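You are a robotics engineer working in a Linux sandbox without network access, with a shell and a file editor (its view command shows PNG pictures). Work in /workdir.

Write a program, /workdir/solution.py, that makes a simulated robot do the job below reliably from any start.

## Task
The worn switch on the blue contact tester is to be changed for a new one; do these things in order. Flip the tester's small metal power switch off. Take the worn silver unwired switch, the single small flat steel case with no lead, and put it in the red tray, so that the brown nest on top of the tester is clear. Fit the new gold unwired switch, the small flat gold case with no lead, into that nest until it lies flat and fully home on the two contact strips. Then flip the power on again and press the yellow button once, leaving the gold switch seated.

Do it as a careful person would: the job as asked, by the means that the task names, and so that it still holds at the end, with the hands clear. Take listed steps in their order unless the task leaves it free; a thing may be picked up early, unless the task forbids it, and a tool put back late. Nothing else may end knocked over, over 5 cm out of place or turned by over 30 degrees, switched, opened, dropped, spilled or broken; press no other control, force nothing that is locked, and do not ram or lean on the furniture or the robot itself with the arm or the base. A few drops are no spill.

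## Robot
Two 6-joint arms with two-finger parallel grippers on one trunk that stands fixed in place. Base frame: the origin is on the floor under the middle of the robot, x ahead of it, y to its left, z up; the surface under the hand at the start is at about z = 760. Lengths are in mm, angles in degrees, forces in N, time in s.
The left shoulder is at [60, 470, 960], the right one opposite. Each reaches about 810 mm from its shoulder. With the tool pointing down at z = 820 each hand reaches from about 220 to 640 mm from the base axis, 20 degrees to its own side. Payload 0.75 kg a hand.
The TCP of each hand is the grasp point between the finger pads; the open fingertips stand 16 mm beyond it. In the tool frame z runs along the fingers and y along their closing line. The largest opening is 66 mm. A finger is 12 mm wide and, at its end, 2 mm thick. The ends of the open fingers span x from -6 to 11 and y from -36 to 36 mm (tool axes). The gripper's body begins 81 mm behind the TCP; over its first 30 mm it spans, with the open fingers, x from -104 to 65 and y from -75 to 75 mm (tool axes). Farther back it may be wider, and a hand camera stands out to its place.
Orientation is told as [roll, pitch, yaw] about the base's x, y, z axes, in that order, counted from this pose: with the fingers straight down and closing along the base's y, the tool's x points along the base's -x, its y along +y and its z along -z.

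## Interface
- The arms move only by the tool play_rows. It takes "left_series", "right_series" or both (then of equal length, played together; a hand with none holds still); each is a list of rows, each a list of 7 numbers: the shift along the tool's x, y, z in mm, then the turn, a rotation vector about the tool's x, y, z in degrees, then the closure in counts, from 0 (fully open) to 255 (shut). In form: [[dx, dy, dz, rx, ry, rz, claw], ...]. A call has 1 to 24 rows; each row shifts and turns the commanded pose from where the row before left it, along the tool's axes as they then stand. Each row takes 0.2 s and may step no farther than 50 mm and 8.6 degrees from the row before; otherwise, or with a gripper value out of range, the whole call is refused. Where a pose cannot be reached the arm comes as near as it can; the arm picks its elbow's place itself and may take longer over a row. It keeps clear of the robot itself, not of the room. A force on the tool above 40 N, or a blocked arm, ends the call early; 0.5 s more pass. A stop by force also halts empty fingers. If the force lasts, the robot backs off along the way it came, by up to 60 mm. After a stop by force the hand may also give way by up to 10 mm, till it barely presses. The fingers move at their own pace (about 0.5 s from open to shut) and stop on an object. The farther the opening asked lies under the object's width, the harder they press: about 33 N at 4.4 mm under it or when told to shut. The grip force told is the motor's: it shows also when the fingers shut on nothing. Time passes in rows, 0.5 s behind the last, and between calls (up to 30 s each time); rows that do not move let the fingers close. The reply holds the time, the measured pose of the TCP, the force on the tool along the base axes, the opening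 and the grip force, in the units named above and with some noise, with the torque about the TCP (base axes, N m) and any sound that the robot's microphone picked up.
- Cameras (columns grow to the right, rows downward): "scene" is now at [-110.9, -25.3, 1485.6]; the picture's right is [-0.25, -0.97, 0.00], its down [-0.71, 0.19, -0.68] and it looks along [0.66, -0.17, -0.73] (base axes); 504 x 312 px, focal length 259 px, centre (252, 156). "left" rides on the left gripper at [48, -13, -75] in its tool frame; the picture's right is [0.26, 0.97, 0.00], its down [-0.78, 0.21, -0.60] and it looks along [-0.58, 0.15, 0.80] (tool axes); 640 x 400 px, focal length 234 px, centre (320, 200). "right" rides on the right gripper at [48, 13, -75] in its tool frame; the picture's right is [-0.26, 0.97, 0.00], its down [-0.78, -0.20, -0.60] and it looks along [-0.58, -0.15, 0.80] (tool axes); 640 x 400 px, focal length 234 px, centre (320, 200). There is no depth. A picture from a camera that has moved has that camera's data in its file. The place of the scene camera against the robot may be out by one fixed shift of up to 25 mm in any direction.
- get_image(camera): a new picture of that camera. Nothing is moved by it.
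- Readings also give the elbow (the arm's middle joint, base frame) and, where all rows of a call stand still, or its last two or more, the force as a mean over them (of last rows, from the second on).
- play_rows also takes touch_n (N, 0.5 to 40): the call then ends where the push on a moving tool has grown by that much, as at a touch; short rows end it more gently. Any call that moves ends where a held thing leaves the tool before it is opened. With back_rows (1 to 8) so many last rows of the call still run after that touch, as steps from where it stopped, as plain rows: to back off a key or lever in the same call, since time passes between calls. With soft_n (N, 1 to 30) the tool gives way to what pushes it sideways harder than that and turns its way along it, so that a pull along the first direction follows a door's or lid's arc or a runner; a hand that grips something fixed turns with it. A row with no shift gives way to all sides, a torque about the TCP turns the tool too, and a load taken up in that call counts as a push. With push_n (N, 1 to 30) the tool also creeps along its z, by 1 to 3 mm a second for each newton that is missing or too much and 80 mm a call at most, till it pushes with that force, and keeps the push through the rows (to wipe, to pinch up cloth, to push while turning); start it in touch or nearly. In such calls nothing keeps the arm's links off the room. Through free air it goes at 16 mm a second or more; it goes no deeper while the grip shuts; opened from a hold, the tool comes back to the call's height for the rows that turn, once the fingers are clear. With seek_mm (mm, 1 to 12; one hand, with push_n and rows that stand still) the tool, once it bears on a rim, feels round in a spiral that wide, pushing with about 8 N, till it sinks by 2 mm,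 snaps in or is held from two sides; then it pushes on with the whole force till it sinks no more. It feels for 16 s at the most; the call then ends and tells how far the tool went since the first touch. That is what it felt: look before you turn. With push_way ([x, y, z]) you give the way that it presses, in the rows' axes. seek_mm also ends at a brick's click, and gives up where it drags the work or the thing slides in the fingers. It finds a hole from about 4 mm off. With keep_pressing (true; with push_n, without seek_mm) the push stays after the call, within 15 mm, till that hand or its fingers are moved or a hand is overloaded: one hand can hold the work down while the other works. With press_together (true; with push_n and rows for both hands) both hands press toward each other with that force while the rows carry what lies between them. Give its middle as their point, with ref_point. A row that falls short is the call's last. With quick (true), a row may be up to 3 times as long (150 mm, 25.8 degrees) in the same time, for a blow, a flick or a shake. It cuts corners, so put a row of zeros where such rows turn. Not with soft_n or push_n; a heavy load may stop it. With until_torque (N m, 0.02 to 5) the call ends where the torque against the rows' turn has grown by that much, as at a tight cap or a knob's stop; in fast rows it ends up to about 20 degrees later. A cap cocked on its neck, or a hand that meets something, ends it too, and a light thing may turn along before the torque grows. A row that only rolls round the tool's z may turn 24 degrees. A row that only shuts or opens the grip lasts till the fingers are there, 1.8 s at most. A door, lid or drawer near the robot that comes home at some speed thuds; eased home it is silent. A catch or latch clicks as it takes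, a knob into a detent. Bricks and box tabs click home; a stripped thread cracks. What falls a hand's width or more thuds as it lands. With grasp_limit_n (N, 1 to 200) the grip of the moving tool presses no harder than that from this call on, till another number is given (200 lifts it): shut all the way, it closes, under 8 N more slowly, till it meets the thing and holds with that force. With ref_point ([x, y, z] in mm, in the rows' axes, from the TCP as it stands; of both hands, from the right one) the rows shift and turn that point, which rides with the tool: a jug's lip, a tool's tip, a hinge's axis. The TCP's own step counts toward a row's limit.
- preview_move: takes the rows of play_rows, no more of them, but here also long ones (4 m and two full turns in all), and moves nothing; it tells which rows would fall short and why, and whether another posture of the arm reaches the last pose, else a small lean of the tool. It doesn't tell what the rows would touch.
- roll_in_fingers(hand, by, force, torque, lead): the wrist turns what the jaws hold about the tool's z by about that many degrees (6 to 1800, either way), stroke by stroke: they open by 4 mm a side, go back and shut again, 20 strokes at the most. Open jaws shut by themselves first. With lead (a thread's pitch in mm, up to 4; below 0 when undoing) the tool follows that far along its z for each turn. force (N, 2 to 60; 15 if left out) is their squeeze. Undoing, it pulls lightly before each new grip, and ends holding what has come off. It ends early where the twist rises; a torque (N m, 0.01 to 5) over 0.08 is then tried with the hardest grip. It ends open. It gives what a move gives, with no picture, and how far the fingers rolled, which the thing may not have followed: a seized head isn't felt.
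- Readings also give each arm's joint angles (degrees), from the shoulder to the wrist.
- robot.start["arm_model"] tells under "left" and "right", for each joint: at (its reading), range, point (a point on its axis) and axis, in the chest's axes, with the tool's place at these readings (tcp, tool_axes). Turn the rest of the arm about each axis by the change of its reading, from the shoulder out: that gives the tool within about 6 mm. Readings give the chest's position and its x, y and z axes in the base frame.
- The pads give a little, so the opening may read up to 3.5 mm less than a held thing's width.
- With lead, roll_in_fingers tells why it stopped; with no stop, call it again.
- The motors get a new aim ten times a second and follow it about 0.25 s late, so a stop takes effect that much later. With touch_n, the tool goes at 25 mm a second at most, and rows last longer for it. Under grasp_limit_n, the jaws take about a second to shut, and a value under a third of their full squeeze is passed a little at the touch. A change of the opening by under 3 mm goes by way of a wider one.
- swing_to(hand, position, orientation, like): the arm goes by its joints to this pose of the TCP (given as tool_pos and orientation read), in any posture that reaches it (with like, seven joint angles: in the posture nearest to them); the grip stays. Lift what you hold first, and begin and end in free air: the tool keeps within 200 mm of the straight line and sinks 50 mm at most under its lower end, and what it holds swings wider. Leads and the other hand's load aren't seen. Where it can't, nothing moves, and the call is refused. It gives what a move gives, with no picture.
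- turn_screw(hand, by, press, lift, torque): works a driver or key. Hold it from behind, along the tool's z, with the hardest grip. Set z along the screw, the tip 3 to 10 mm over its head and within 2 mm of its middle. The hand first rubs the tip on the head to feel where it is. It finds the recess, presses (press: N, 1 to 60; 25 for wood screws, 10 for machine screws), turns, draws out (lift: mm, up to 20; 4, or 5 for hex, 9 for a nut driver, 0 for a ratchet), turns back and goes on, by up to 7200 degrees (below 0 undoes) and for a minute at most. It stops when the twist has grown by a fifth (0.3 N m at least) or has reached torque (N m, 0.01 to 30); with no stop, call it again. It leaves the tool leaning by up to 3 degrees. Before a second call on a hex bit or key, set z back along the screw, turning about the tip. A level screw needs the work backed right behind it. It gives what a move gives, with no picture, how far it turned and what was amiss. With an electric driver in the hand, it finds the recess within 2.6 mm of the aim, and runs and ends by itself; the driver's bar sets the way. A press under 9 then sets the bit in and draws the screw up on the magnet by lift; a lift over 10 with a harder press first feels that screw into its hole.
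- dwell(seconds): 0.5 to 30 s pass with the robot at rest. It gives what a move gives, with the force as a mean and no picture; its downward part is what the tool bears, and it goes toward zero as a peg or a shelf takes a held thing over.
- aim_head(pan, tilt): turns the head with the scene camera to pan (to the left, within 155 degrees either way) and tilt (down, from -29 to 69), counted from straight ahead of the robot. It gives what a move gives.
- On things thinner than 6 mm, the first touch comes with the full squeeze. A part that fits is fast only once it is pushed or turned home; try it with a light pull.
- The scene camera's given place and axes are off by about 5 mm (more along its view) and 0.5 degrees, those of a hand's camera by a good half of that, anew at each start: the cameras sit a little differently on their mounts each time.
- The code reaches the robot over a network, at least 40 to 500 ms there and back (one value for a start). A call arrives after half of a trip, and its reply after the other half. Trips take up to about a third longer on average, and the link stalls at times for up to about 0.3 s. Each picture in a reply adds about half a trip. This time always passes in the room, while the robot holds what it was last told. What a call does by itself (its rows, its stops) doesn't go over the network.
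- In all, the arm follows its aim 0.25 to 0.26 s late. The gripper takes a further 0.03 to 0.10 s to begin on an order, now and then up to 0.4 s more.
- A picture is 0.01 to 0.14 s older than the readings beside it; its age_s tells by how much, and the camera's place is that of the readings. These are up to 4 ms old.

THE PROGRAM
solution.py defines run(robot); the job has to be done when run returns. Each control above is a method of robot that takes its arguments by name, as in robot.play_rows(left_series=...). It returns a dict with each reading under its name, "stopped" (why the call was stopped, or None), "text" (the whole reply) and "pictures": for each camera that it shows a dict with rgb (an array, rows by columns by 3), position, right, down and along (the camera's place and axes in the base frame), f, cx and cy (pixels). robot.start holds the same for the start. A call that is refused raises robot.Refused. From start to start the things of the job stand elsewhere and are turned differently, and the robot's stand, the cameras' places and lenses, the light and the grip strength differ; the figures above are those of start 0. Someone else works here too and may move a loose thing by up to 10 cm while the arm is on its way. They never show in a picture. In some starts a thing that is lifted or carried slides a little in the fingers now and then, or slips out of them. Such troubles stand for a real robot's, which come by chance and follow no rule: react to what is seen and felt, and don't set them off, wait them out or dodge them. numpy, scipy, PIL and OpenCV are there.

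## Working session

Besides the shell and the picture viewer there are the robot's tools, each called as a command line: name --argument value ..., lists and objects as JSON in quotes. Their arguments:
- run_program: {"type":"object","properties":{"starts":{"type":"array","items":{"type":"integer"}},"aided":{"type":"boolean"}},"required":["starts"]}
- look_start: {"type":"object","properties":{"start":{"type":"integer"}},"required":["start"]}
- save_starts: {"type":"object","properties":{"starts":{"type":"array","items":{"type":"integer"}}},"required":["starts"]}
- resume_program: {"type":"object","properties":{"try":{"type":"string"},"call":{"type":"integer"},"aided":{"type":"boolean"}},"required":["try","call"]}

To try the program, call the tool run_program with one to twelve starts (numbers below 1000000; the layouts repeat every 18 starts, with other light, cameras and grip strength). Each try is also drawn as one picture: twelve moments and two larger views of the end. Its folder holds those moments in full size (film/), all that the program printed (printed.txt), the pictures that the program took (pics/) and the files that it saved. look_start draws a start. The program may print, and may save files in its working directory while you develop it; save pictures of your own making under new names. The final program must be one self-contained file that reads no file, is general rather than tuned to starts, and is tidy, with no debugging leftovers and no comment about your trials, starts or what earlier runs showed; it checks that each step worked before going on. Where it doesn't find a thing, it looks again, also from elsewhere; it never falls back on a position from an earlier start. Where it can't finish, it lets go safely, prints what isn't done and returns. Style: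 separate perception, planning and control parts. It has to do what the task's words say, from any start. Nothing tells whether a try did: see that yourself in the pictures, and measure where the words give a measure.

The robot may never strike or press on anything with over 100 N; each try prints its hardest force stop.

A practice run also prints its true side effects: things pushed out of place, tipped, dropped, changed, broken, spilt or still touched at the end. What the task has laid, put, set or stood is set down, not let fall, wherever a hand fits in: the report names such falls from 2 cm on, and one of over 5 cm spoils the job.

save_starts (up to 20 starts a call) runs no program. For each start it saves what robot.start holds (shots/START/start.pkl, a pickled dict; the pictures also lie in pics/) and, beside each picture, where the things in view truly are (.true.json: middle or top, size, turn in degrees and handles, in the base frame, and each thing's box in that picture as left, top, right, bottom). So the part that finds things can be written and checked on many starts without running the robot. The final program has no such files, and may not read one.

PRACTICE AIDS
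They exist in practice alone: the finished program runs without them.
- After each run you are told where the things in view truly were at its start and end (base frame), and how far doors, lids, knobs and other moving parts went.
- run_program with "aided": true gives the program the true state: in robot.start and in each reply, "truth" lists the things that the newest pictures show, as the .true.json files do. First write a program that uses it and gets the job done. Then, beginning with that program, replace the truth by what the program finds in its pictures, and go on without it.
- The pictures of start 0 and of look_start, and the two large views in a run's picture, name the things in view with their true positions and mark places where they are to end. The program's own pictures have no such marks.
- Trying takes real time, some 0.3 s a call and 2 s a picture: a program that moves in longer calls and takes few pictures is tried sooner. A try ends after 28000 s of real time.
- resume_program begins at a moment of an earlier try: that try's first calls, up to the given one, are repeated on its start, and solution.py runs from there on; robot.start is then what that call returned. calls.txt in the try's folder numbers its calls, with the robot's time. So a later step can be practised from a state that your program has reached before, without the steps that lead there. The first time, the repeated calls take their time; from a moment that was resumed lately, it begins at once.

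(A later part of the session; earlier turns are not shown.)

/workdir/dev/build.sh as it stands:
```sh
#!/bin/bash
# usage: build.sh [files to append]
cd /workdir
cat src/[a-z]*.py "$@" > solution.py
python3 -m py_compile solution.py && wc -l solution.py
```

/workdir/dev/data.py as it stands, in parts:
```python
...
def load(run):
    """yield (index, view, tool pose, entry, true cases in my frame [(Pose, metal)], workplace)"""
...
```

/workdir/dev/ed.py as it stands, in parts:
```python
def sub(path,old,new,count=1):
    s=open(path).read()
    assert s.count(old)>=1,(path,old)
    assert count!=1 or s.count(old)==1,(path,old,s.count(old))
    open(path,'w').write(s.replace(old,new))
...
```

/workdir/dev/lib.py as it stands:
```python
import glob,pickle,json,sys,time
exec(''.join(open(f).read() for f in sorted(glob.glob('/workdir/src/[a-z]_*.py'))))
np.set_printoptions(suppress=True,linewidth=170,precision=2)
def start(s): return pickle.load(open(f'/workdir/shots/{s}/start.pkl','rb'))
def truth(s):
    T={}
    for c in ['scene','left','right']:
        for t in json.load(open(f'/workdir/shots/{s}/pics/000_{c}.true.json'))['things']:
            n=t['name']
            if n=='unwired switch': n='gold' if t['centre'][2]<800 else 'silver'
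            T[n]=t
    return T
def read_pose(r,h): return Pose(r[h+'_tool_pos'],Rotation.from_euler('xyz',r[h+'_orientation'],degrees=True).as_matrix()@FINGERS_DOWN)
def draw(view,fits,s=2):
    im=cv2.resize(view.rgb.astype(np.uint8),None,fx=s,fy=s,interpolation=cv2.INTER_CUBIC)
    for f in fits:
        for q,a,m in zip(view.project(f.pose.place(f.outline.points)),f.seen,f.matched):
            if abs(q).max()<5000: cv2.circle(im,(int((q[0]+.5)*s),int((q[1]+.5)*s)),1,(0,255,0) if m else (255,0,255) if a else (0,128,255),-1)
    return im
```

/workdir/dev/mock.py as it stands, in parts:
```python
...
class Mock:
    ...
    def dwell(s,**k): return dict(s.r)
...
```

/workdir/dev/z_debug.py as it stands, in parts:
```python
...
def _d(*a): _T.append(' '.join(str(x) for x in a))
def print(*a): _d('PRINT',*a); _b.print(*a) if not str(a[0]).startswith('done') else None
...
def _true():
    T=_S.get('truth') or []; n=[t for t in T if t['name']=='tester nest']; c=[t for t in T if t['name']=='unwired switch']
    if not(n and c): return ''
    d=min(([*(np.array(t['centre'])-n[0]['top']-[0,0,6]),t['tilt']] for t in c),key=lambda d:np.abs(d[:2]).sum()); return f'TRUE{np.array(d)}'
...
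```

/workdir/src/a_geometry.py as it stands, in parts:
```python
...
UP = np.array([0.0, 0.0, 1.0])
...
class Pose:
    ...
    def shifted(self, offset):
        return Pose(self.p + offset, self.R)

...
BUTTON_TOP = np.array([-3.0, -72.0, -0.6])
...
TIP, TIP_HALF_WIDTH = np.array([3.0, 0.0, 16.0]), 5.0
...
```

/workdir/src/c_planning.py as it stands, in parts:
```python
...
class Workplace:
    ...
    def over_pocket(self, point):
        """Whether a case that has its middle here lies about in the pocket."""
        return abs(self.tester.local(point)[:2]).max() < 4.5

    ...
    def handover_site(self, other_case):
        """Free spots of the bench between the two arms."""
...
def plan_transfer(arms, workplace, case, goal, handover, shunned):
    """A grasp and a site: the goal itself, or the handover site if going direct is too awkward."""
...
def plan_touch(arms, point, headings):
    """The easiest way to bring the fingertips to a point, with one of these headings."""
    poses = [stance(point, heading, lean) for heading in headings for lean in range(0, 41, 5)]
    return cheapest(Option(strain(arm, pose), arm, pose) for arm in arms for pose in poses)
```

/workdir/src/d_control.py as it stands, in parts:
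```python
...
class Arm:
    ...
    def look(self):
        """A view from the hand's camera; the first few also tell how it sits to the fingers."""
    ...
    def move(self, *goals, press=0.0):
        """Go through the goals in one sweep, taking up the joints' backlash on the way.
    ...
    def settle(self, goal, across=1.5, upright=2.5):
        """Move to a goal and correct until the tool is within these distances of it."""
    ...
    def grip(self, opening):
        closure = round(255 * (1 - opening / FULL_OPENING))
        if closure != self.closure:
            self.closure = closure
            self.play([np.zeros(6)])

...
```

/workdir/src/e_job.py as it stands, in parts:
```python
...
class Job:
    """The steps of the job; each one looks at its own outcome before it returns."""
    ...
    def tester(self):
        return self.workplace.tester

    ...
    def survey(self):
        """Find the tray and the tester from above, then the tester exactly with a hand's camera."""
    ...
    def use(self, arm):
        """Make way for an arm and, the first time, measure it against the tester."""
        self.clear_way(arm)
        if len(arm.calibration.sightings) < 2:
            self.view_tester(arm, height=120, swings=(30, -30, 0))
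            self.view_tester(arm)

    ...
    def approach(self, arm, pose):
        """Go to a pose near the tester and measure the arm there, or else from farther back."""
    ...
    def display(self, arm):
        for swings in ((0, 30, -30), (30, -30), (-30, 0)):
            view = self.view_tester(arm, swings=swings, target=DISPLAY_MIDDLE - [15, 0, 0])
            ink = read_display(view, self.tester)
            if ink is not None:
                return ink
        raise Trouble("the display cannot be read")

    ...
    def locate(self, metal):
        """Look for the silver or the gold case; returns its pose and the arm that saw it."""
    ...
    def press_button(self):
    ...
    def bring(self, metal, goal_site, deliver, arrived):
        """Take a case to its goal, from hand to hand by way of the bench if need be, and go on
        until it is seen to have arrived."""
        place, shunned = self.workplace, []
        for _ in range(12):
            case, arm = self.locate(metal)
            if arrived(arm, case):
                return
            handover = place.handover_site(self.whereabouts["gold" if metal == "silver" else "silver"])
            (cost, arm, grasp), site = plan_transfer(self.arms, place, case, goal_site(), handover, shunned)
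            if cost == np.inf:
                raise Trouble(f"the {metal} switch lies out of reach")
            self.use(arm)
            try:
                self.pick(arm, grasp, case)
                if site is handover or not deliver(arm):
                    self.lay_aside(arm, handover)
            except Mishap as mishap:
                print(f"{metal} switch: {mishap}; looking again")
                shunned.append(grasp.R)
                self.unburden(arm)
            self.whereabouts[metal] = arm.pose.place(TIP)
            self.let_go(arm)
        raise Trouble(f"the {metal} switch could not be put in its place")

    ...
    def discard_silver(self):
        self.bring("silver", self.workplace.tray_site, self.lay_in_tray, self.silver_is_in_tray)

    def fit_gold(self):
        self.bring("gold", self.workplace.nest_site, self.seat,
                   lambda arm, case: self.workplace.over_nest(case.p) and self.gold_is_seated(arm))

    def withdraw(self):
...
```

```bash
cd /workdir && cat src/c_planning.py
```

```text
# ======================================================================================
# Planning
# ======================================================================================

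TRAVEL_Z = BENCH_Z + 115.0
GRASP_OPENING = 48.0
LEANS = (0, 8, 16, 24, 32)

# Where a case may be set down: spots for the middle of its underside, each with a cost, the
# yaws that it may have there, and by how much it may tilt as it touches down.
Site = namedtuple("Site", "spots yaws tilts")
Option = namedtuple("Option", "cost arm pose")


class Chain:
    """The kinematics of one arm, in the frame of its motors' readings."""

    USED = [0, 1, 3, 4, 5, 6]

    def __init__(self, start, side):
        model = start["arm_model"][side]
        chest = Pose(start["chest position"], np.array(start["chest axes"], float).T)
        axes = np.array(model["axis"], float)[self.USED] @ chest.R.T
        self.axes = axes / length(axes)[:, None]
        self.points = chest.place(model["point"])[self.USED]
        self.home = np.array(model["at"], float)[self.USED]
        tool_axes = Rotation.from_matrix(np.array(model["tool_axes"], float).T).as_matrix()
        self.tool = chest @ Pose(model["tcp"], tool_axes)
        self.shoulder, elbow, wrist = self.points[[1, 2, 4]]
        self.wrist = self.tool.local(wrist)
        self.arm_length = length(elbow - self.shoulder) + length(wrist - elbow)

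    def forward(self, joints):
        """The tool's pose and its Jacobian (mm and degrees per degree)."""
        carried, axes, points = Pose([0, 0, 0]), [], []
        for axis, point, R in zip(self.axes, self.points,
                                  turn(self.axes * (joints - self.home)[:, None])):
            axes.append(carried.R @ axis)
            points.append(carried.place(point))
            carried = carried @ Pose(point - R @ point, R)
        tool = carried @ self.tool
        return tool, np.hstack([np.radians(np.cross(axes, tool.p - points)), axes]).T

    def spare_reach(self, pose):
        return self.arm_length - length(pose.place(self.wrist) - self.shoulder)

    def within_reach(self, pose):
        """The pose, drawn in towards the shoulder if it would stretch the arm too far."""
        outwards = pose.place(self.wrist) - self.shoulder
        return pose.shifted(outwards / length(outwards) * min(0, self.spare_reach(pose) - 6))

    def inverse(self, pose, guess):
        """The joints near guess that give this pose."""
        joints = np.array(guess, float)
        for _ in range(40):
            tool, jacobian = self.forward(joints)
            error = tool.displacement_to(pose)
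            if abs(error).max() < 0.02:
                break
            step = np.linalg.solve(jacobian.T @ jacobian + 1e-4 * np.eye(6), jacobian.T @ error)
            joints += step / max(1.0, abs(step).max() / 20)
        return wrap(joints)

    def posture(self, pose):
        """The joints for a pose with the elbow up and the forearm hardly rolled."""
        guess = self.home.copy()
        guess[0] += self.axes[0, 2] * wrap(self.outwards(pose) - self.outwards(self.tool))
        guess[5] += bearing(self.forward(guess)[0].R[:, 1]) - bearing(pose.R[:, 1])
        return self.inverse(self.within_reach(pose), guess)

    def outwards(self, pose):
        return bearing(pose.place(self.wrist) - self.shoulder)


class Workplace:
    """What stands on the bench, as far as it bears on where cases lie and hands fit."""

    def __init__(self, tester, tray, clutter):
        self.tester, self.tray = tester, tray
        self.clutter = cKDTree(clutter[:, :2])

    def over_tester(self, points, margin=0.0):
        x, y, _ = self.tester.local(points).T
        return ((x > HOUSING_X[0] - margin) & (x < HOUSING_X[1] + margin)
                & (y > HOUSING_Y[0] - margin) & (y < HOUSING_Y[1] + margin))

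    def over_nest(self, points, margin=0.0):
        return (abs(self.tester.local(points)[..., :2]) < NEST_HALF + margin).all(-1)

    def over_tray(self, points, margin=0.0):
        return (abs(self.tray.local(points)[..., :2]) < TRAY_HALF + margin).all(-1)

    def over_pocket(self, point):
        """Whether a case that has its middle here lies about in the pocket."""
        return abs(self.tester.local(point)[:2]).max() < 4.5

    def in_clutter(self, points, margin):
        return self.clutter.query(points[..., :2])[0] < margin

    def support(self, point):
        """Height of what a case would lie on at this point, leaving the pocket aside."""
        if self.over_tester(point):
            return self.tester.p[2] + (0 if self.over_nest(point) else PANEL_Z)
        return BENCH_Z + (TRAY_FLOOR if self.over_tray(point) else 0)

    def relief(self, points, margin):
        """Height of the tallest obstacle within margin of each point."""
        local, rim = self.tester.local(points), self.tester.p[2]
        lever = length((local - LEVER_PIVOT)[:, :2]) < 9 + margin
        button = length((local - BUTTON_TOP)[:, :2]) < 12 + margin
        walls = self.over_tray(points, margin) & ~self.over_tray(points, -7 - margin)
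        return np.select(
            [lever, button | self.over_nest(points, margin), self.over_tester(points, margin), walls],
            [rim + LEVER_PIVOT[2] + LEVER_LENGTH, rim, rim + PANEL_Z, BENCH_Z + TRAY_HEIGHT], BENCH_Z)

    def crowding(self, pose, opening):
        """A cost for how far a hand at this pose would reach into or near other things."""
        points = pose.place(hand_points(opening))
        depths = [np.clip(self.relief(points, margin) - points[:, 2], 0, 10).max()
                  for margin in (2, 8, 16)]
        wires = self.in_clutter(points, 10) & (points[:, 2] < BENCH_Z + 75)
        return np.dot(depths, [20, 4, 1]) + 150 * wires.mean()

    def nest_site(self):
        return Site([(self.tester.place(POCKET_Z * UP), 0)], self.tester.yaw + np.array([90, 270]), [0])

    def tray_site(self):
        offsets = lattice((1, 1, 0), 1.0) * [30, 16, 0]
        spots = [(self.tray.place(offset + TRAY_FLOOR * UP), length(offset) / 4) for offset in offsets]
        return Site(spots, np.arange(0, 360, 30), [0, -12, 12])

    def handover_site(self, other_case):
        """Free spots of the bench between the two arms."""
        points = lattice((45, 105, 0), 15.0) + [345, 15, BENCH_Z]
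        room = np.minimum(self.clutter.query(points[:, :2])[0], length(points - other_case))
        costs = np.maximum(0, 80 - room) + abs(points[:, 1]) / 10 + abs(points[:, 0] - 335) / 5
        for margin in (20, 40, 60, 80):
            costs += 25 * (self.over_tray(points, margin) | self.over_tester(points, margin))
        return Site([(points[index], 0) for index in np.argsort(costs)[:2]], [90, 270], [0])


@lru_cache
def hand_points(opening):
    """Points of the fingers and the gripper's body, in the tool's frame."""
    edges = [TIP + share * (FINGER_HULLS[0][2:] - TIP) for share in (0.15, 0.3, 0.5, 0.75, 1)]
    finger = np.vstack([FINGER_HULLS[0][:2] + [0, 2, 0], *edges, FINGER_HULLS[1]])
    return np.vstack([*both_fingers(finger, opening), GRIPPER_BODY])


def stance(point, heading, lean):
    """The tool's pose with the fingertips' lowest edge on the level of point and centred there.

    The camera is behind the fingers as seen along heading, the closing line is level and across
    it, and the fingertips lean ahead by lean.
    """
    axes = turn(UP * heading) @ turn([0, -lean, 0]) @ FINGERS_DOWN
    return Pose(point + UP * TIP_HALF_WIDTH * abs(axes[2, 0]) - axes @ TIP, axes)


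def heading_of(pose):
    return wrap(bearing(pose.R[:, 1]) - 90)


def raised(pose):
    """The pose drawn back along the fingers until they are clear of everything on the bench."""
    shortfall = max(0.0, TRAVEL_Z - pose.place(TIP)[2])
    return pose.shifted(pose.R[:, 2] * shortfall / pose.R[2, 2])


def trunk_gap(pose):
    """How much nearer to the robot's trunk a hand at this pose could come."""
    return pose.place([0, 0, -120])[0] - np.interp(abs(heading_of(pose)), (0, 40), (212, 234))


def strain(arm, pose):
    """A cost for a posture: a stretched arm is unsteady, and a leaning or turned hand sees less."""
    reading = arm.as_reading(pose)
    spare, gap = arm.chain.spare_reach(reading), trunk_gap(reading)
    roll = abs(wrap(heading_of(pose) - arm.chain.outwards(reading)))
    if spare < 12 or gap < 0 or roll > 150:
        return np.inf
    return (max(0, 65 - spare, spare - 270) ** 2 / 40 + max(0, 20 - gap) + pose.tilt ** 2 / 50
            + heading_of(pose) ** 2 / 800 + roll / 15)


def cheapest(options):
    return min(options, key=lambda option: option.cost, default=Option(np.inf, None, None))


def cheapest_clear(options, workplace, opening):
    """The cheapest option once crowding is counted too."""
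    best = Option(np.inf, None, None)
    for option in sorted(options, key=lambda option: option.cost):
        if option.cost >= best.cost:
            break
        cost = option.cost + workplace.crowding(option.pose, opening)
        best = cheapest([best, option._replace(cost=cost)])
    return best


def plan_setting_down(arm, workplace, site, twist, lean):
    """How to set down a case that was gripped with this lean and twist (heading less its yaw)."""
    options = []
    for (spot, cost), yaw, tilt in product(site.spots, site.yaws, site.tilts):
        if 0 <= lean + tilt <= LEANS[-1] + 1:
            pose = stance(spot, yaw + twist, lean + tilt)
            options.append(Option(cost + abs(tilt) / 2 + strain(arm, pose), arm, pose))
    return cheapest_clear(options, workplace, 32.0)


def plan_delivery(arm, workplace, site):
    """The tool's pose that sets the case in this arm's hand down at a site, or None."""
    hand = arm.load.inverse()
    pose = plan_setting_down(arm, workplace, site, heading_of(hand), min(hand.tilt, LEANS[-1])).pose
    return pose and pose.shifted(pose.R @ (TIP - arm.load.p) - UP * TIP_HALF_WIDTH * abs(pose.R[2, 0]))


def plan_grasp(arms, workplace, case, site, shunned=()):
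    """The arm and grasp that best take a case to a site; shunned grasps have failed before."""
    options = []
    for lean, arm, twist in product(LEANS, arms, (0, 90, 180, 270)):
        pose = stance(np.r_[case.p[:2], workplace.support(case.p)], case.yaw + twist, lean)
        cost = strain(arm, pose) + 40 * sum(length(turn_between(pose.R, axes)) < 30 for axes in shunned)
        if cost < cheapest(options).cost:
            cost += workplace.crowding(pose, GRASP_OPENING)
        if cost < cheapest(options).cost:
            cost += plan_setting_down(arm, workplace, site, twist, lean).cost
            options.append(Option(cost, arm, pose))
    return cheapest(options)


def plan_transfer(arms, workplace, case, goal, handover, shunned):
    """A grasp and a site: the goal itself, or the handover site if going direct is too awkward."""
    direct = plan_grasp(arms, workplace, case, goal, shunned)
    if direct.cost > 60:
        stopover = plan_grasp(arms, workplace, case, handover, shunned)
        onward = plan_grasp(arms, workplace, Pose.level(handover.spots[0][0], 90), goal)
        if stopover.cost + onward.cost + 30 < direct.cost:
            return stopover, handover
    return direct, goal


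def search_pattern(last_known, hints):
    """Points to look at for a lost thing: where it was, round there, then all over the bench."""
    around = [last_known + 90 * compass(angle) for angle in (180, 90, 270, 0)]
    everywhere = lattice((70, 280, 0), 70.0)[::2] + [340, 30, BENCH_Z]
    return [last_known, *hints, *around, *sorted(everywhere, key=lambda p: length(p - last_known))]


def plan_vantage(arms, target, height, swing=0.0, holding=False):
    """A pose this high over target from which the camera sees it between the open fingers, or
    beneath what they hold; swing turns the view for a look from elsewhere."""
    options = []
    for arm, lean, heading in product(arms, range(0, 51, 10), range(-60, 61, 15)):
        pose = stance(target, heading, lean)
        sight = pose.R @ (TIP + [30 if holding else 6, 0, 0] - arm.camera)
        pose = pose.shifted(sight * max(height, TRAVEL_Z - target[2]) / sight[2])
        pose = pose.shifted([max(0, 15 - trunk_gap(arm.as_reading(pose))), 0, 0])
        options.append(Option(strain(arm, pose) + abs(heading - swing) / 2.5, arm, pose))
    return cheapest(options)


def plan_touch(arms, point, headings):
    """The easiest way to bring the fingertips to a point, with one of these headings."""
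    poses = [stance(point, heading, lean) for heading in headings for lean in range(0, 41, 5)]
    return cheapest(Option(strain(arm, pose), arm, pose) for arm in arms for pose in poses)
```

```bash
cd /workdir && cat src/d_control.py; cat dev/z_debug.py
```

```text
# ======================================================================================
# Control
# ======================================================================================

class Calibration:
    """How an arm's true pose departs from its readings, learnt from sightings of the tester.

    The unknowns are the zeros of the six joints, the camera's seat on the hand and the place of
    the shoulder.  An error is a shift and a turn of the hand, in base axes.
    """

    SPREAD = np.array([2.5, 0.5, 0.5, 2, 2, 2, 2, 2, 2, 0.3, 0.3, 0.3, 18, 18, 2])
    NOISE = np.array([1, 1, 1, 0.25, 0.25, 0.25])

    def __init__(self, chain):
        self.chain, self.sightings = chain, []
        self.unknowns, self.covariance = np.zeros(15), np.diag(self.SPREAD ** 2)
        self.remainder = np.zeros(6)

    def sensitivity(self, joints):
        tool, jacobian = self.chain.forward(joints)
        return np.hstack([jacobian, np.kron(np.eye(2), tool.R), np.eye(6, 3)])

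    def error(self, joints):
        return self.sensitivity(joints) @ self.unknowns + self.remainder

    def doubt(self, joints):
        """How far (mm) the hand may truly be from where it is reckoned to be."""
        gain = self.sensitivity(joints)[:3]
        return min(45.0, 3 + 2.5 * np.trace(gain @ self.covariance @ gain.T) ** 0.5)

    def learn(self, joints, error):
        """Fit the unknowns anew to all sightings, giving little weight to stray ones."""
        self.sightings.append((self.sensitivity(joints) / self.NOISE[:, None], error / self.NOISE))
        gains, errors = map(np.array, zip(*self.sightings))
        weights = np.ones(len(errors))
        for _ in range(5):
            self.covariance = np.linalg.inv(np.einsum("n,nij,nik", weights, gains, gains)
                                            + np.diag(self.SPREAD ** -2))
            self.unknowns = self.covariance @ np.einsum("n,nij,ni", weights, gains, errors)
            weights = 1 / (1 + ((gains @ self.unknowns - errors) ** 2).mean(1) / 2)
        self.remainder += error - self.error(joints)


class Arm:
    """One arm: its true pose as far as the pictures have told it, and moves in that frame."""

    def __init__(self, robot, side):
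        self.robot, self.side = robot, side
        self.chain = Chain(robot.start, side)
        self.calibration = Calibration(self.chain)
        self.clicks = 0
        self.take_in(robot.start)
        self.aim, self.closure = self.joints, 0
        self.load, self.origin = None, None
        self.fingertips = np.zeros(3)
        self.mount = self.reading.inverse() @ camera_pose(robot.start["pictures"][side])
        self.portraits = [robot.start["pictures"][side]["rgb"]]
        self.rest = stance(np.array([270, self.chain.shoulder[1] * 0.75, BENCH_Z + 280]), 0, 0)

    # ---- what is known of the arm ----

    def take_in(self, reply):
        angles = Rotation.from_euler("xyz", reply[f"{self.side}_orientation"], degrees=True)
        self.reading = Pose(reply[f"{self.side}_tool_pos"], angles.as_matrix() @ FINGERS_DOWN)
        self.joints = self.chain.inverse(
            self.reading, np.array(reply[f"{self.side}_joint angles"])[Chain.USED])
        self.error = self.calibration.error(self.joints)
        self.opening, self.force = reply[f"{self.side}_width"], reply[f"{self.side}_force"]
        self.clicks += "click" in str(reply.get("heard"))

    @property
    def hand(self):
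        """The frame that carries the camera; the fingers stand a little off it."""
        return self.reading.displaced(self.error)

    @property
    def pose(self):
        return self.hand @ Pose(self.fingertips)

    @property
    def camera(self):
        return self.mount.p - self.fingertips

    @property
    def holding(self):
        return self.closure == 255 and self.opening > 3.0

    @property
    def parked(self):
        return length(self.pose.p - self.rest.p) < 40

    def as_reading(self, pose):
        """The reading that stands for a true pose, going by the error in the present posture."""
        return (pose @ Pose(-self.fingertips)).displaced(-self.error)

    def reading_at(self, pose):
        """The reading that stands for a true pose, going by the error in the posture there."""
        error = self.calibration.error(self.chain.posture(self.as_reading(pose)))
        return (pose @ Pose(-self.fingertips)).displaced(-error)

    def correct(self, correction):
        """Learn from a correction that carries the hand from its reckoned pose to its true one."""
        self.error = self.reading.displacement_to(correction @ self.hand)
        self.calibration.learn(self.joints, self.error)

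    def correct_height(self, rise):
        self.calibration.remainder[2] += rise
        self.error = self.calibration.error(self.joints)

    def look(self):
        """A view from the hand's camera; the first few also tell how it sits to the fingers."""
        calibrating = self.closure == 0 and len(self.portraits) < 5
        if calibrating:
            self.take_in(self.robot.dwell(seconds=1.0))
        picture = self.robot.get_image(camera=self.side)["pictures"][self.side]
        if calibrating:
            self.calibrate(picture)
        self.reading = camera_pose(picture) @ self.mount.inverse()
        view = View(picture, self.hand @ self.mount)
        view.hide([self.pose.place(finger) for hull in FINGER_HULLS
                   for finger in both_fingers(hull, self.opening)])
        return view

    def calibrate(self, picture):
        """In the mean of several pictures the room blurs while the open fingers stay sharp."""
        self.portraits.append(picture["rgb"])
        blend = View({**picture, "rgb": np.mean(self.portraits, axis=0)}, self.mount)
        fingers, share = fit_fingers(blend, Pose([0, 0, 0]), FULL_OPENING)
        if share > 0.7:
            self.fingertips = fingers.place(TIP) - TIP

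    # ---- moves ----

    def leverage(self, joints):
        """How far the tool sinks (mm) for a degree of the shoulder."""
        return -self.chain.forward(joints)[1][2, 1]

    def sinking(self, depth):
        """The turn of the shoulder alone that lowers the tool by depth."""
        return np.array([0, depth / self.leverage(self.joints), 0, 0, 0, 0])

    def within_backlash(self, slack, joints):
        """Friction holds each joint up to so far behind its command; most of all the shoulder,
        and the more so the farther it reaches."""
        most = np.array([0.14, 0.6 + self.leverage(joints) / 17.5, 0.5, 0.13, 0.24, 0.18])
        return np.clip(slack, -most, most)

    def play(self, rows):
        """Play rows; False if they were cut short."""
        for first in range(0, len(rows), 24):
            series = [[*map(float, row), self.closure] for row in rows[first:first + 24]]
            reply = self.robot.play_rows(**{f"{self.side}_series": series})
            self.take_in(reply)
            if reply["stopped"] or any("out of reach" in key for key in reply):
                self.aim = self.joints
                return False
        return True

    def command(self, aims, pressing=False):
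        """Lead the motors' aim through these joint postures; False if it was cut short."""
        poses = [self.chain.forward(aim)[0] for aim in (self.aim, *aims)]
        self.aim = aims[-1]
        whole = self.play([row for step in zip(poses, poses[1:]) for row in rows_between(*step)])
        if not pressing:
            self.aim = self.joints + self.within_backlash(self.aim - self.joints, self.joints)
        return whole

    def trace(self, goals):
        """Joint postures along straight lines through the goals, slowing into each."""
        path, here, joints = [], self.reading, self.joints
        for goal in goals:
            end = self.chain.posture(goal)
            count = max(length(goal.p - here.p) / 28, abs(end - joints).max() / 6)
            shares = np.linspace(0, 1, int(count) + 2)[1:]
            if count > 0.5:
                shares = np.r_[shares[:-1], 1 - np.array([0.4, 0.1, 0]) / len(shares)]
            for share in shares:
                guess = joints + share * (end - joints)
                pose = Pose(here.p + share * (goal.p - here.p), self.chain.forward(guess)[0].R)
                path.append(self.chain.inverse(self.chain.within_reach(pose), guess))
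            here, joints = goal, end
        return path

    def move(self, *goals, press=0.0):
        """Go through the goals in one sweep, taking up the joints' backlash on the way.

        With press the shoulder is then told to sink so many mm more, which the soft arm turns
        into about as many newtons on what it meets.
        """
        joints, slack, aims = self.joints, self.aim - self.joints, []
        for posture in self.trace([self.reading_at(goal) for goal in goals]):
            slack = self.within_backlash(slack, posture) + 12 * (posture - joints)
            joints, slack = posture, self.within_backlash(slack, posture)
            aims.append(joints + slack)
        if press:
            aims.append(aims[-1] + self.sinking(press))
        return self.command(aims, pressing=press > 0)

    def nudge(self, goal):
        """Make a small correction without the shoulder, whose friction lets it move only in
        jumps of several mm; the tool's lean gives a little instead."""
        target, weights = self.as_reading(goal), np.array([1, 1, 1, 0.4, 0.4, 0.4])
        error = self.reading.displacement_to(target)
        jacobian = self.chain.forward(self.joints)[1] * [1, 0, 1, 1, 1, 1]
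        step = np.linalg.lstsq(weights[:, None] * jacobian, weights * error, rcond=None)[0]
        self.command([self.joints + step + self.within_backlash(12 * step, self.joints)])

    def settle(self, goal, across=1.5, upright=2.5):
        """Move to a goal and correct until the tool is within these distances of it."""
        for _ in range(6):
            miss = self.pose.p - goal.p
            askew = length(turn_between(self.pose.R, goal.R))
            if length(miss) > 8 or askew > 3:
                self.move(goal)
            elif length(miss[:2]) > across or abs(miss[2]) > upright:
                self.nudge(goal)
            else:
                break

    def travel(self, goal):
        """Go to a goal over everything on the bench; False if the arm was stopped on the way."""
        here = self.pose
        if length((goal.p - here.p)[:2]) < 15 and length(turn_between(here.R, goal.R)) < 12:
            return self.move(goal)
        return self.move(*[raised(end) for end in (here, goal) if raised(end).p[2] > end.p[2] + 5],
                         goal)

    def touch_down(self, goal, doubt):
        """Sink to a goal, and up to doubt (mm) beyond, until something bears the tool."""
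        borne = False
        for depth in np.arange(0, doubt + 1, 5.0):
            lower = goal.shifted(-depth * UP)
            if not self.move(lower, press=6.0):
                break
            height, borne = self.pose.p[2], self.force[2] > 24
            if not borne and height > lower.p[2] - 2.5:
                self.command([self.aim + self.sinking(6.0)], pressing=True)
                borne = self.pose.p[2] > height - 1.5
            if borne:
                break
        self.command([self.joints])
        return borne

    def grip(self, opening):
        closure = round(255 * (1 - opening / FULL_OPENING))
        if closure != self.closure:
            self.closure = closure
            self.play([np.zeros(6)])

    def park(self):
        for _ in range(3):
            if not self.parked:
                self.travel(self.rest)


def rows_between(start, end):
    """The fewest rows (without closure) that take a command from one pose to another."""
    twist = Rotation.from_matrix(start.R.T @ end.R).as_rotvec(degrees=True)
    count = 1 + int(max(length(end.p - start.p) / 49, length(twist) / 8.5))
    return [np.r_[(end.p - start.p) @ start.R @ turn(twist * step / count), twist] / count
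            for step in range(count)]


# ---- dev only ----
import pickle as _pk, functools as _ft, builtins as _b
np.set_printoptions(suppress=True,linewidth=200,precision=1)
_LOG=[]; _T=[]; _S={}
def _d(*a): _T.append(' '.join(str(x) for x in a))
def print(*a): _d('PRINT',*a); _b.print(*a) if not str(a[0]).startswith('done') else None
def _P(p): return 'None' if p is None else f'{p.p} y{p.yaw:.1f} t{p.tilt:.1f}'
def _tip(a):
    W=_S['job'].workplace
    p=a.pose.place(TIP); return f"{a.side[0]} tip{p if W is None else W.tester.local(p)} h{heading_of(a.pose):.0f} l{a.pose.tilt:.0f} w{a.opening}"
def _wrap(owner,name,after=None,before=None):
    f=owner[name] if isinstance(owner,dict) else getattr(owner,name)
    def g(*a,**k):
        if before: before(*a,**k)
        r=f(*a,**k)
        if after: after(r,*a,**k)
        return r
    owner.__setitem__(name,g) if isinstance(owner,dict) else setattr(owner,name,g)
def _look(v,a):
    _S['n']+=1
    _LOG.append(dict(view=v,n=_S['n'],side=a.side,arm=a,tool_cam=v.pose.inverse()@a.pose,opening=a.opening,truth=_S.get('truth')))
    _d(f' look#{len(_LOG)-1}',_tip(a))
def _take(r,a,reply):
    if reply.get('stopped') or any('out of reach' in k for k in reply): _d('  STOP',reply.get('stopped'),[k for k in reply if 'reach' in k],reply[a.side+'_force'])
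    snd=[(k,reply[k]) for k in reply if 'sound' in k or 'heard' in k]
    if snd: _d('  SOUND',snd)
    _S['clock']=reply['clock']; _S['F']=reply[a.side+'_force']
def _loc(p):
    W=_S['job'].workplace; return _P(p if W is None or p is None else W.tester.inverse()@p)
def _true():
    T=_S.get('truth') or []; n=[t for t in T if t['name']=='tester nest']; c=[t for t in T if t['name']=='unwired switch']
    if not(n and c): return ''
    d=min(([*(np.array(t['centre'])-n[0]['top']-[0,0,6]),t['tilt']] for t in c),key=lambda d:np.abs(d[:2]).sum()); return f'TRUE{np.array(d)}'
_G=globals()
_wrap(Arm,'look',_look); _wrap(Arm,'take_in',_take)
_wrap(Arm,'calibrate',lambda r,a,p:_d('  fingers',a.side,a.fingertips,'mount err',(a.reading.inverse()@camera_pose(p)).p-a.mount.p))
_wrap(Arm,'correct',None,lambda a,e:_d('  correct',e.place(a.pose.p)-a.pose.p,turn_between(np.eye(3),e.R),f'doubt {a.calibration.doubt(a.joints):.0f}'))
_wrap(Arm,'correct_height',None,lambda a,e:_d(f'  correct z {e:.1f}'))
_LAG=[]
_cmd=Arm.command
def _command(a,aims,pressing=False):
    j0,a0=a.joints.copy(),a.aim.copy(); r=_cmd(a,aims,pressing)
    _LAG.append(dict(side=a.side,j0=j0,a0=a0,aims=np.array(aims),j1=a.joints.copy(),lev=a.leverage(a.joints),pressing=pressing,ok=r,holding=a.holding)); return r
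Arm.command=_command
_wrap(Arm,'move',lambda r,a,*g,**k:_d(f'   move t{_S["clock"]}',_tip(a),'miss',a.pose.p-g[-1].p,k or '',_S['F'] if k else ''))
_wrap(Arm,'nudge',lambda r,a,g:_d(f'   move nudge t{_S["clock"]}',_tip(a),'miss',a.pose.p-g.p))
_wrap(Arm,'touch_down',lambda r,a,g,d:_d('  touch',r))
_wrap(Arm,'grip',lambda r,a,o:_d('  grip',round(o),_tip(a)))
_wrap(_G,'track_tester',lambda r,v,e,d:_d('  TRACK FAIL',d) if r is None else None)
_wrap(_G,'find_tray',lambda r,*a:_d('  tray',_loc(r)))
_wrap(_G,'find_cases',lambda r,v,c,s:r and _d('  cases',round(c[2]),*[f'| {_loc(x.pose)} q{x.quality:.2f} {x.metal} {"" if x.alone else "crowded"}' for x in sorted(r,key=lambda x:-x.quality)[:2]]))
_wrap(_G,'find_cases',None,lambda v,c,s:_LOG[-1].setdefault('calls',[]).append((c,s)))
_wrap(_G,'fit_held_case',lambda r,v,t,g:_d('  held',g.p,'->',r.p,turn_between(g.R,r.R),'KEPT' if r is g else '',_loc(t@r),_true()))
_wrap(_G,'fit_nested_case',lambda r,v,t:_d('  seated',_P(r.pose),f'q {r.quality:.2f} room {room_in_pocket(r.pose):.1f} {r.metal}',_true()))
_wrap(_G,'read_display',lambda r,*a:_d('  ink',None if r is None else f'{np.nanpercentile(r,90):.2f} seen {np.isfinite(r).mean():.2f}'))
_wrap(_G,'same_text',lambda r,a,b:_d('  corr',np.corrcoef(a[np.isfinite(a+b)],b[np.isfinite(a+b)])[0,1]))
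_wrap(_G,'plan_transfer',lambda r,*a:_d('PLAN',f'{r[0].cost:.0f}',r[0].arm and (r[0].arm.side,round(heading_of(r[0].pose)),round(r[0].pose.tilt)),'direct' if r[1] is a[3] else 'handover'))
for _n in('locate','lay_in_tray','lay_aside','flip_lever','press_button','pick','seat','let_go','gold_is_seated','unburden'):
    _wrap(Job,_n,None,lambda *a,_n=_n,**k:_d(_n.upper(),*[x for x in a if isinstance(x,str)]))
_wrap(Job,'__init__',None,lambda j,r:_S.update(job=j,n=0))
_run=run
class _Rob:
    def __init__(s,r): s._r=r
    def __getattr__(s,n): return getattr(s._r,n)
    def get_image(s,**k):
        r=s._r.get_image(**k); _S['truth']=[t for t in r.get('truth',[]) if t['name'] in('unwired switch','tester nest','parts tray')]; return r
def run(robot):
    _S['truth0']=robot.start.get('truth')
    try: _run(_Rob(robot))
    finally:
        open('trace.txt','w').write('\n'.join(_T)+'\n')
        W=_S['job'].workplace
        out=[dict(rgb=e['view'].rgb.astype(np.uint8),pose=(e['view'].pose.p,e['view'].pose.R),f=e['view'].focal,c=e['view'].centre,tool_cam=(e['tool_cam'].p,e['tool_cam'].R),opening=e['opening'],side=e['side'],truth=e['truth'],calls=e.get('calls',[])) for e in _LOG]
        _pk.dump(_LAG,open('lag.pkl','wb')); _pk.dump(out,open('log.pkl','wb')); _pk.dump(W and (W.tester.p,W.tester.R),open('tester.pkl','wb'))
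```

```bash
cd /workdir && cat dev/ed.py dev/tr.sh && ls runs | tail -22 && grep -h "^PLAN" runs/01[89]*/trace.txt runs/020*/trace.txt | tr '\n' ';' && echo && grep -h -A12 "^PRESS_BUTTON" runs/020_start16/trace.txt | head -5; grep -h SOUND runs/020*/trace.txt | sort | uniq -c; ls runs/020_start20; cat runs/020_start20/printed.txt
```

```text
def sub(path,old,new,count=1):
    s=open(path).read()
    assert s.count(old)>=1,(path,old)
    assert count!=1 or s.count(old)==1,(path,old,s.count(old))
    open(path,'w').write(s.replace(old,new))
A,B,C,D,J=['/workdir/src/'+n+'.py' for n in('a_geometry','b_perception','c_planning','d_control','e_job')]
#!/bin/bash
# tr.sh RUN from-pattern n [keep moves]
if [ -z "$4" ]; then F='^ move|^USE|^ grip 66|^ fingers'; else F='^USE|^ grip 66|^ fingers'; fi
sed -E 's/ +/ /g; s/\[ /[/g' /workdir/runs/$1/trace.txt | grep -v -E "$F" | sed -n "/$2/,\$p" | head -$3 | cut -c1-${W:-125}
015_start8
016_start1
017_start1
017_start5
017_start6
017_start9
018_start10
018_start11
018_start12
018_start13
018_start14
018_start7
019_start11
019_start14
019_start15
019_start16
019_start17
020_start16
020_start17
020_start20
020_start22
020_start26
PLAN 17 ('left', -4, 8) handover;PLAN 19 ('right', 1, 16) direct;PLAN 59 ('left', -5, 8) direct;PLAN 50 ('left', 1, 8) direct;PLAN 59 ('left', 1, 8) direct;PLAN 6 ('left', 1, 0) handover;PLAN 19 ('right', 1, 16) direct;PLAN 57 ('left', 23, 0) direct;PLAN 58 ('left', -2, 24) direct;PLAN 68 ('left', -2, 8) direct;PLAN 44 ('left', 1, 8) direct;PLAN 59 ('left', 2, 8) direct;PLAN 32 ('left', -1, 24) handover;PLAN 24 ('right', 0, 16) direct;PLAN 76 ('left', -2, 16) direct;PLAN 13 ('left', -2, 8) handover;PLAN 12 ('right', -1, 8) direct;PLAN 59 ('left', -2, 8) direct;PLAN 54 ('left', -2, 32) handover;PLAN 6 ('right',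 1, 0) direct;PLAN 89 ('left', -2, 24) direct;PLAN 39 ('left', -28, 24) direct;PLAN 77 ('left', -83, 16) direct;PLAN 84 ('left', 9, 16) direct;PLAN 42 ('left', -84, 24) handover;PLAN 61 ('left', 6, 32) handover;PLAN 65 ('left', -81, 24) handover;PLAN 102 ('right', 10, 32) direct;PLAN 78 ('left', -85, 24) handover;PLAN 83 ('left', 6, 32) handover;PLAN 111 ('right', 92, 32) direct;PLAN 86 ('left', -81, 24) handover;PLAN 118 ('right', 94, 32) direct;PLAN 93 ('left', -85, 24) handover;PLAN 90 ('left', 3, 32) handover;PLAN 130 ('right', 93, 32) direct;PLAN 39 ('left', -29, 24) direct;PLAN 77 ('left', -82, 16) direct;PLAN 41 ('left', -83, 24) handover;PLAN 6 ('right', 1, 0) direct;PLAN 101 ('left', -17, 32) direct;PLAN 58 ('left', 3, 8) direct;PLAN 59 ('left', 3, 8) direct;PLAN 126 ('left', -14, 16) direct;PLAN 81 ('left', -90, 8) direct;PLAN 6 ('left', -30, 8) direct;PLAN 66 ('left', 16, 0) direct;PLAN 39 ('left', -42, 24) handover;PLAN 8 ('right', 0, 0) direct;PLAN 114 ('left', -39, 32) direct;
PRESS_BUTTON
   move t206.5 r tip[-230.4 -435.4  208. ] h-0 l2 w66.0 miss [-3.8 -0.1  0. ]  
   move t210.7 l tip[-28.6  -7.2  65.7] h-15 l20 w65.8 miss [-5.6  1.3 -2.4]  
  grip 66 l tip[-28.6  -7.2  65.7] h-15 l20 w65.8
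 look#26 l tip[-28.7  -7.4  65.5] h-15 l20 w65.8
     15   SOUND [('heard', 'click')]
calls.txt
film
film.png
lag.pkl
log.pkl
pics
printed.txt
solution.py
tester.pkl
trace.txt
gold switch: the case slipped from the fingers; looking again
```

```bash
cd /workdir && for r in runs/019_* runs/020_*; do echo $r $(tail -1 $r/calls.txt | cut -c1-60) $(grep -c "look#" $r/trace.txt); done; ls -l --time-style=full-iso runs/020_start*/trace.txt runs/019_start*/trace.txt | awk '{print $7,$9}'; cat dev/last.py
```

```text
runs/019_start11 146 218.8 s play_rows 32
runs/019_start14 140 205.1 s play_rows 32
runs/019_start15 148 275.1 s play_rows 32
runs/019_start16 140 261.6 s play_rows 32
runs/019_start17 143 312.1 s play_rows 32
runs/020_start16 128 233.6 s play_rows 29
runs/020_start17 151 257.3 s play_rows 31
runs/020_start20 178 247.9 s play_rows 40
runs/020_start22 131 161.2 s play_rows 28
runs/020_start26 153 242.7 s play_rows 32
13:46:40.721854516 runs/019_start11/trace.txt
13:47:14.305571808 runs/019_start14/trace.txt
13:47:34.218222220 runs/019_start15/trace.txt
13:47:33.330801750 runs/019_start16/trace.txt
13:48:29.614520044 runs/019_start17/trace.txt
13:58:02.203279886 runs/020_start16/trace.txt
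13:58:46.841280656 runs/020_start17/trace.txt
13:59:04.072586962 runs/020_start20/trace.txt
13:56:47.957632893 runs/020_start22/trace.txt
13:59:30.027414897 runs/020_start26/trace.txt
import pickle,numpy as np,cv2,sys
exec(open('/workdir/dev/lib.py').read())
# last look of each run, cropped on the tester's panel
ims=[]
for run in sys.argv[1:]:
    L=pickle.load(open(run+'/log.pkl','rb')); T=Pose(*pickle.load(open(run+'/tester.pkl','rb')))
    e=L[-1]; cam=Pose(*e['pose']); l=cam.local(T.place([25,-35,0])); px=l[:2]*e['f']/l[2]+e['c']; h=95*e['f']/l[2]
    s=190/h; M=np.array([[-s,0,190+s*px[0]],[0,-s,120+s*px[1]]])
    im=cv2.warpAffine(np.ascontiguousarray(e['rgb'][:,:,::-1]),M,(380,240),flags=cv2.INTER_CUBIC)
    cv2.putText(im,run.split('/')[-1],(5,20),0,0.6,(0,255,255),2); ims.append(im)
nc=min(4,len(ims))
while len(ims)%nc: ims.append(ims[0]*0)
cv2.imwrite('dev/a.png',np.vstack([np.hstack(ims[i:i+nc]) for i in range(0,len(ims),nc)]))
```

```bash
cd /workdir && python3 dev/last.py runs/019_* runs/020_* runs/018_start1[0-1] && python3 - <<'E'
import json,glob
for f in sorted(glob.glob('/workdir/shots/0/*.true.json'))[:1]+sorted(glob.glob('/workdir/shots/0/pics/*scene.true.json'))[:1]:
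    d=json.load(open(f)); print(f)
    for t in (d if isinstance(d,list) else d.get('things',d)): 
        print({k:v for k,v in t.items() if k!='box'})
E
```

```text
/workdir/shots/0/pics/000_scene.true.json
{'name': 'tester power switch', 'centre': [501.0, -43.0, 839.0], 'handles': [[503.0, -43.0, 845.0]], 'moves': 'turns', 'axis': [0.0, 1.0, 0.0], 'pivot': [497.0, -43.0, 826.0], 'now': 18.0, 'shut_open': [-18.0, 18.0]}
{'name': 'unwired switch', 'centre': [500.0, 65.0, 836.0], 'size': [24.0, 19.0, 8.0], 'yaw': -90.0, 'tilt': 0, 'foot_top_z': [832.0, 840.0]}
{'name': 'red parts tray', 'top': [320.0, -170.0, 763.0], 'size': [136.0, 106.0], 'yaw': -90.0}
{'name': 'unwired switch', 'centre': [340.0, 50.0, 764.0], 'size': [24.0, 19.0, 8.0], 'yaw': -90.0, 'tilt': 0, 'foot_top_z': [760.0, 768.0]}
{'name': 'tester nest', 'top': [500.0, 82.0, 830.0], 'size': [30.0, 25.0], 'yaw': -90.0}
{'name': 'test button', 'centre': [497.0, 10.0, 827.0], 'moves': 'slides', 'axis': [0.0, 0.0, -1.0], 'now': -0.0, 'shut_open': [0.0, 4.0]}
{'name': 'parts tray', 'centre': [320.0, -170.0, 780.0], 'size': [150.0, 120.0, 40.0], 'yaw': -90.0, 'tilt': 0, 'foot_top_z': [760.0, 800.0]}
{'name': 'wired switch', 'centre': [314.0, 399.0, 843.0], 'size': [24.0, 19.0, 8.0], 'yaw': -47.0, 'tilt': 47, 'foot_top_z': [830.0, 855.0]}
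{'name': 'heat dial', 'centre': [514.0, -281.0, 845.0], 'handles': [[514.0, -281.0, 850.0]], 'moves': 'turns', 'axis': [0.0, 0.0, -1.0], 'pivot': [514.0, -281.0, 835.0], 'now': 0.0, 'shut_open': [0.0, 180.0]}
{'name': 'switch bunch', 'centre': [473.0, 380.0, 789.0], 'size': [142.0, 464.0, 58.0], 'yaw': -90.0, 'tilt': 0, 'foot_top_z': [759.0, 818.0]}
{'name': 'switch bunch', 'centre': [536.0, 332.0, 805.0], 'size': [283.0, 448.0, 92.0], 'yaw': -90.0, 'tilt': 2, 'foot_top_z': [751.0, 860.0]}
{'name': 'white sleeve bunch', 'centre': [475.0, 408.0, 822.0], 'size': [249.0, 170.0, 58.0], 'yaw': -87.0, 'tilt': 2, 'foot_top_z': [790.0, 854.0]}
{'name': 'wired switch', 'centre': [327.0, 450.0, 805.0], 'size': [24.0, 19.0, 8.0], 'yaw': -159.0, 'tilt': 91, 'foot_top_z': [790.0, 821.0]}
{'name': 'steel case', 'centre': [267.0, 431.0, 764.0], 'size': [24.0, 19.0, 8.0], 'yaw': -110.0, 'tilt': 0, 'foot_top_z': [760.0, 768.0]}
{'name': 'wired switch', 'centre': [346.0, 494.0, 858.0], 'size': [24.0, 19.0, 8.0], 'yaw': -72.0, 'tilt': 6, 'foot_top_z': [853.0, 864.0]}
{'name': 'switch bunch', 'centre': [463.0, 459.0, 821.0], 'size': [245.0, 458.0, 62.0], 'yaw': -90.0, 'tilt': 4, 'foot_top_z': [773.0, 869.0]}
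```

View /workdir/dev/a.png

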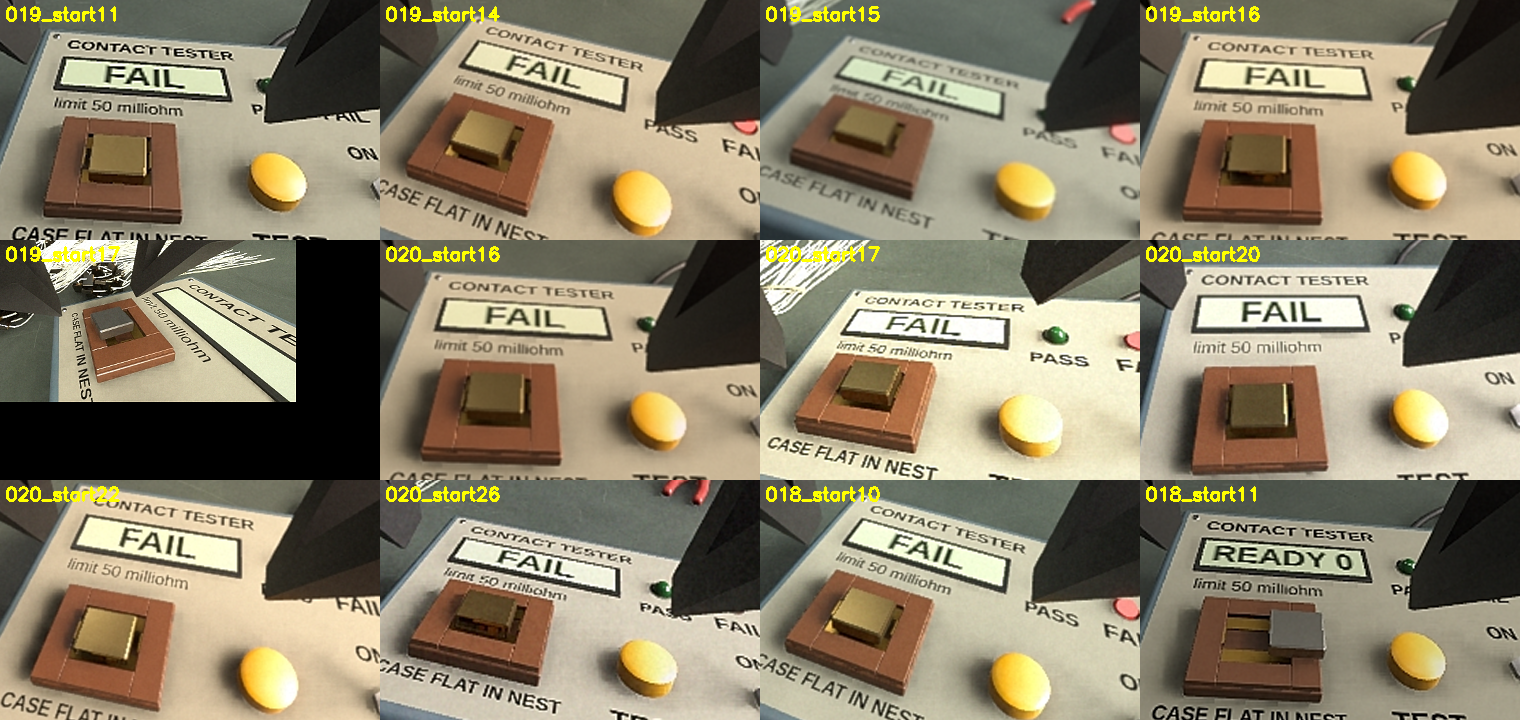

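```bash
cd /workdir && cp -r src src_bak_020 && python3 - <<'E'
exec(open('dev/ed.py').read())
# a case that only fell into its place is set down anew
sub(J,'''        until it is seen to have arrived."""
        place, shunned = self.workplace, []
        for _ in range(12):
            case, arm = self.locate(metal)
            if arrived(arm, case):
                return
            handover = place.handover_site(self.whereabouts["gold" if metal == "silver" else "silver"])
            (cost, arm, grasp), site = plan_transfer(self.arms, place, case, goal_site(), handover, shunned)
            if cost == np.inf:
''','''        until it is seen there.  One that merely fell there is set down anew, if a hand fits in."""
        place, shunned, set_down = self.workplace, [], True
        for _ in range(12):
            case, arm = self.locate(metal)
            there = arrived(arm, case)
            if there and set_down:
                return
            handover = place.handover_site(self.whereabouts["gold" if metal == "silver" else "silver"])
            (cost, arm, grasp), site = plan_transfer(self.arms, place, case, goal_site(), handover, shunned)
            if there and (cost > 130 or len(shunned) > 3):
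                return
            if cost == np.inf:
''')
sub(J,'''            self.whereabouts[metal] = arm.pose.place(TIP)
''','''            self.whereabouts[metal], set_down = arm.pose.place(TIP), arm.holding
''')
E
cat > dev/z_exp1.py <<'E'


# ---- experiment: what the display says for other seatings; labelled nest checks ----
def _run(robot):
    job = Job(robot); job.survey()
    off=np.zeros(3)
    aim=Job.aim_at_pocket
    def aim2(s,arm,axes,borne=False):
        g,room=aim(s,arm,axes,borne)
        return g.shifted(s.tester.R@off),(room if not off.any() else 9)
    Job.aim_at_pocket=aim2
    def press(tag):
        try: job.press_button()
        except Trouble as t: _d('trouble',t)
        _d('RESULT',tag,len(_LOG)-1)
    job.bring("silver", job.workplace.nest_site, job.seat, lambda arm,case: job.workplace.over_pocket(case.p))
    press('silver')
    job.discard_silver(); job.fit_gold()
    press('gold')
    cost,arm,pose=plan_touch(job.arms,job.tester.place(6*UP),range(-45,46,15))
    job.use(arm); job.approach(arm,pose.shifted(22*UP)); arm.grip(0); arm.settle(pose.shifted(7*UP)); arm.move(pose.shifted(-4*UP),press=20); _d('pushed',arm.force,_true()); arm.move(pose.shifted(30*UP))
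    press('gold pushed')
    top=job.tester.place(BUTTON_TOP); cost,arm,pose=plan_touch(job.arms,top,range(-45,46,15))
    job.use(arm); job.approach(arm,pose.shifted(22*UP)); arm.grip(0); arm.settle(pose.shifted(7*UP)); arm.move(pose.shifted(-4*UP),press=12)
    for k in range(3): robot.dwell(seconds=1.5); arm.look(); _d('RESULT held',len(_LOG)-1)
    arm.move(pose.shifted(30*UP)); job.display(arm); _d('RESULT long',len(_LOG)-1)
    job.withdraw()
E
dev/build.sh dev/z_debug.py dev/z_exp1.py
```

```text
1750 solution.py
```

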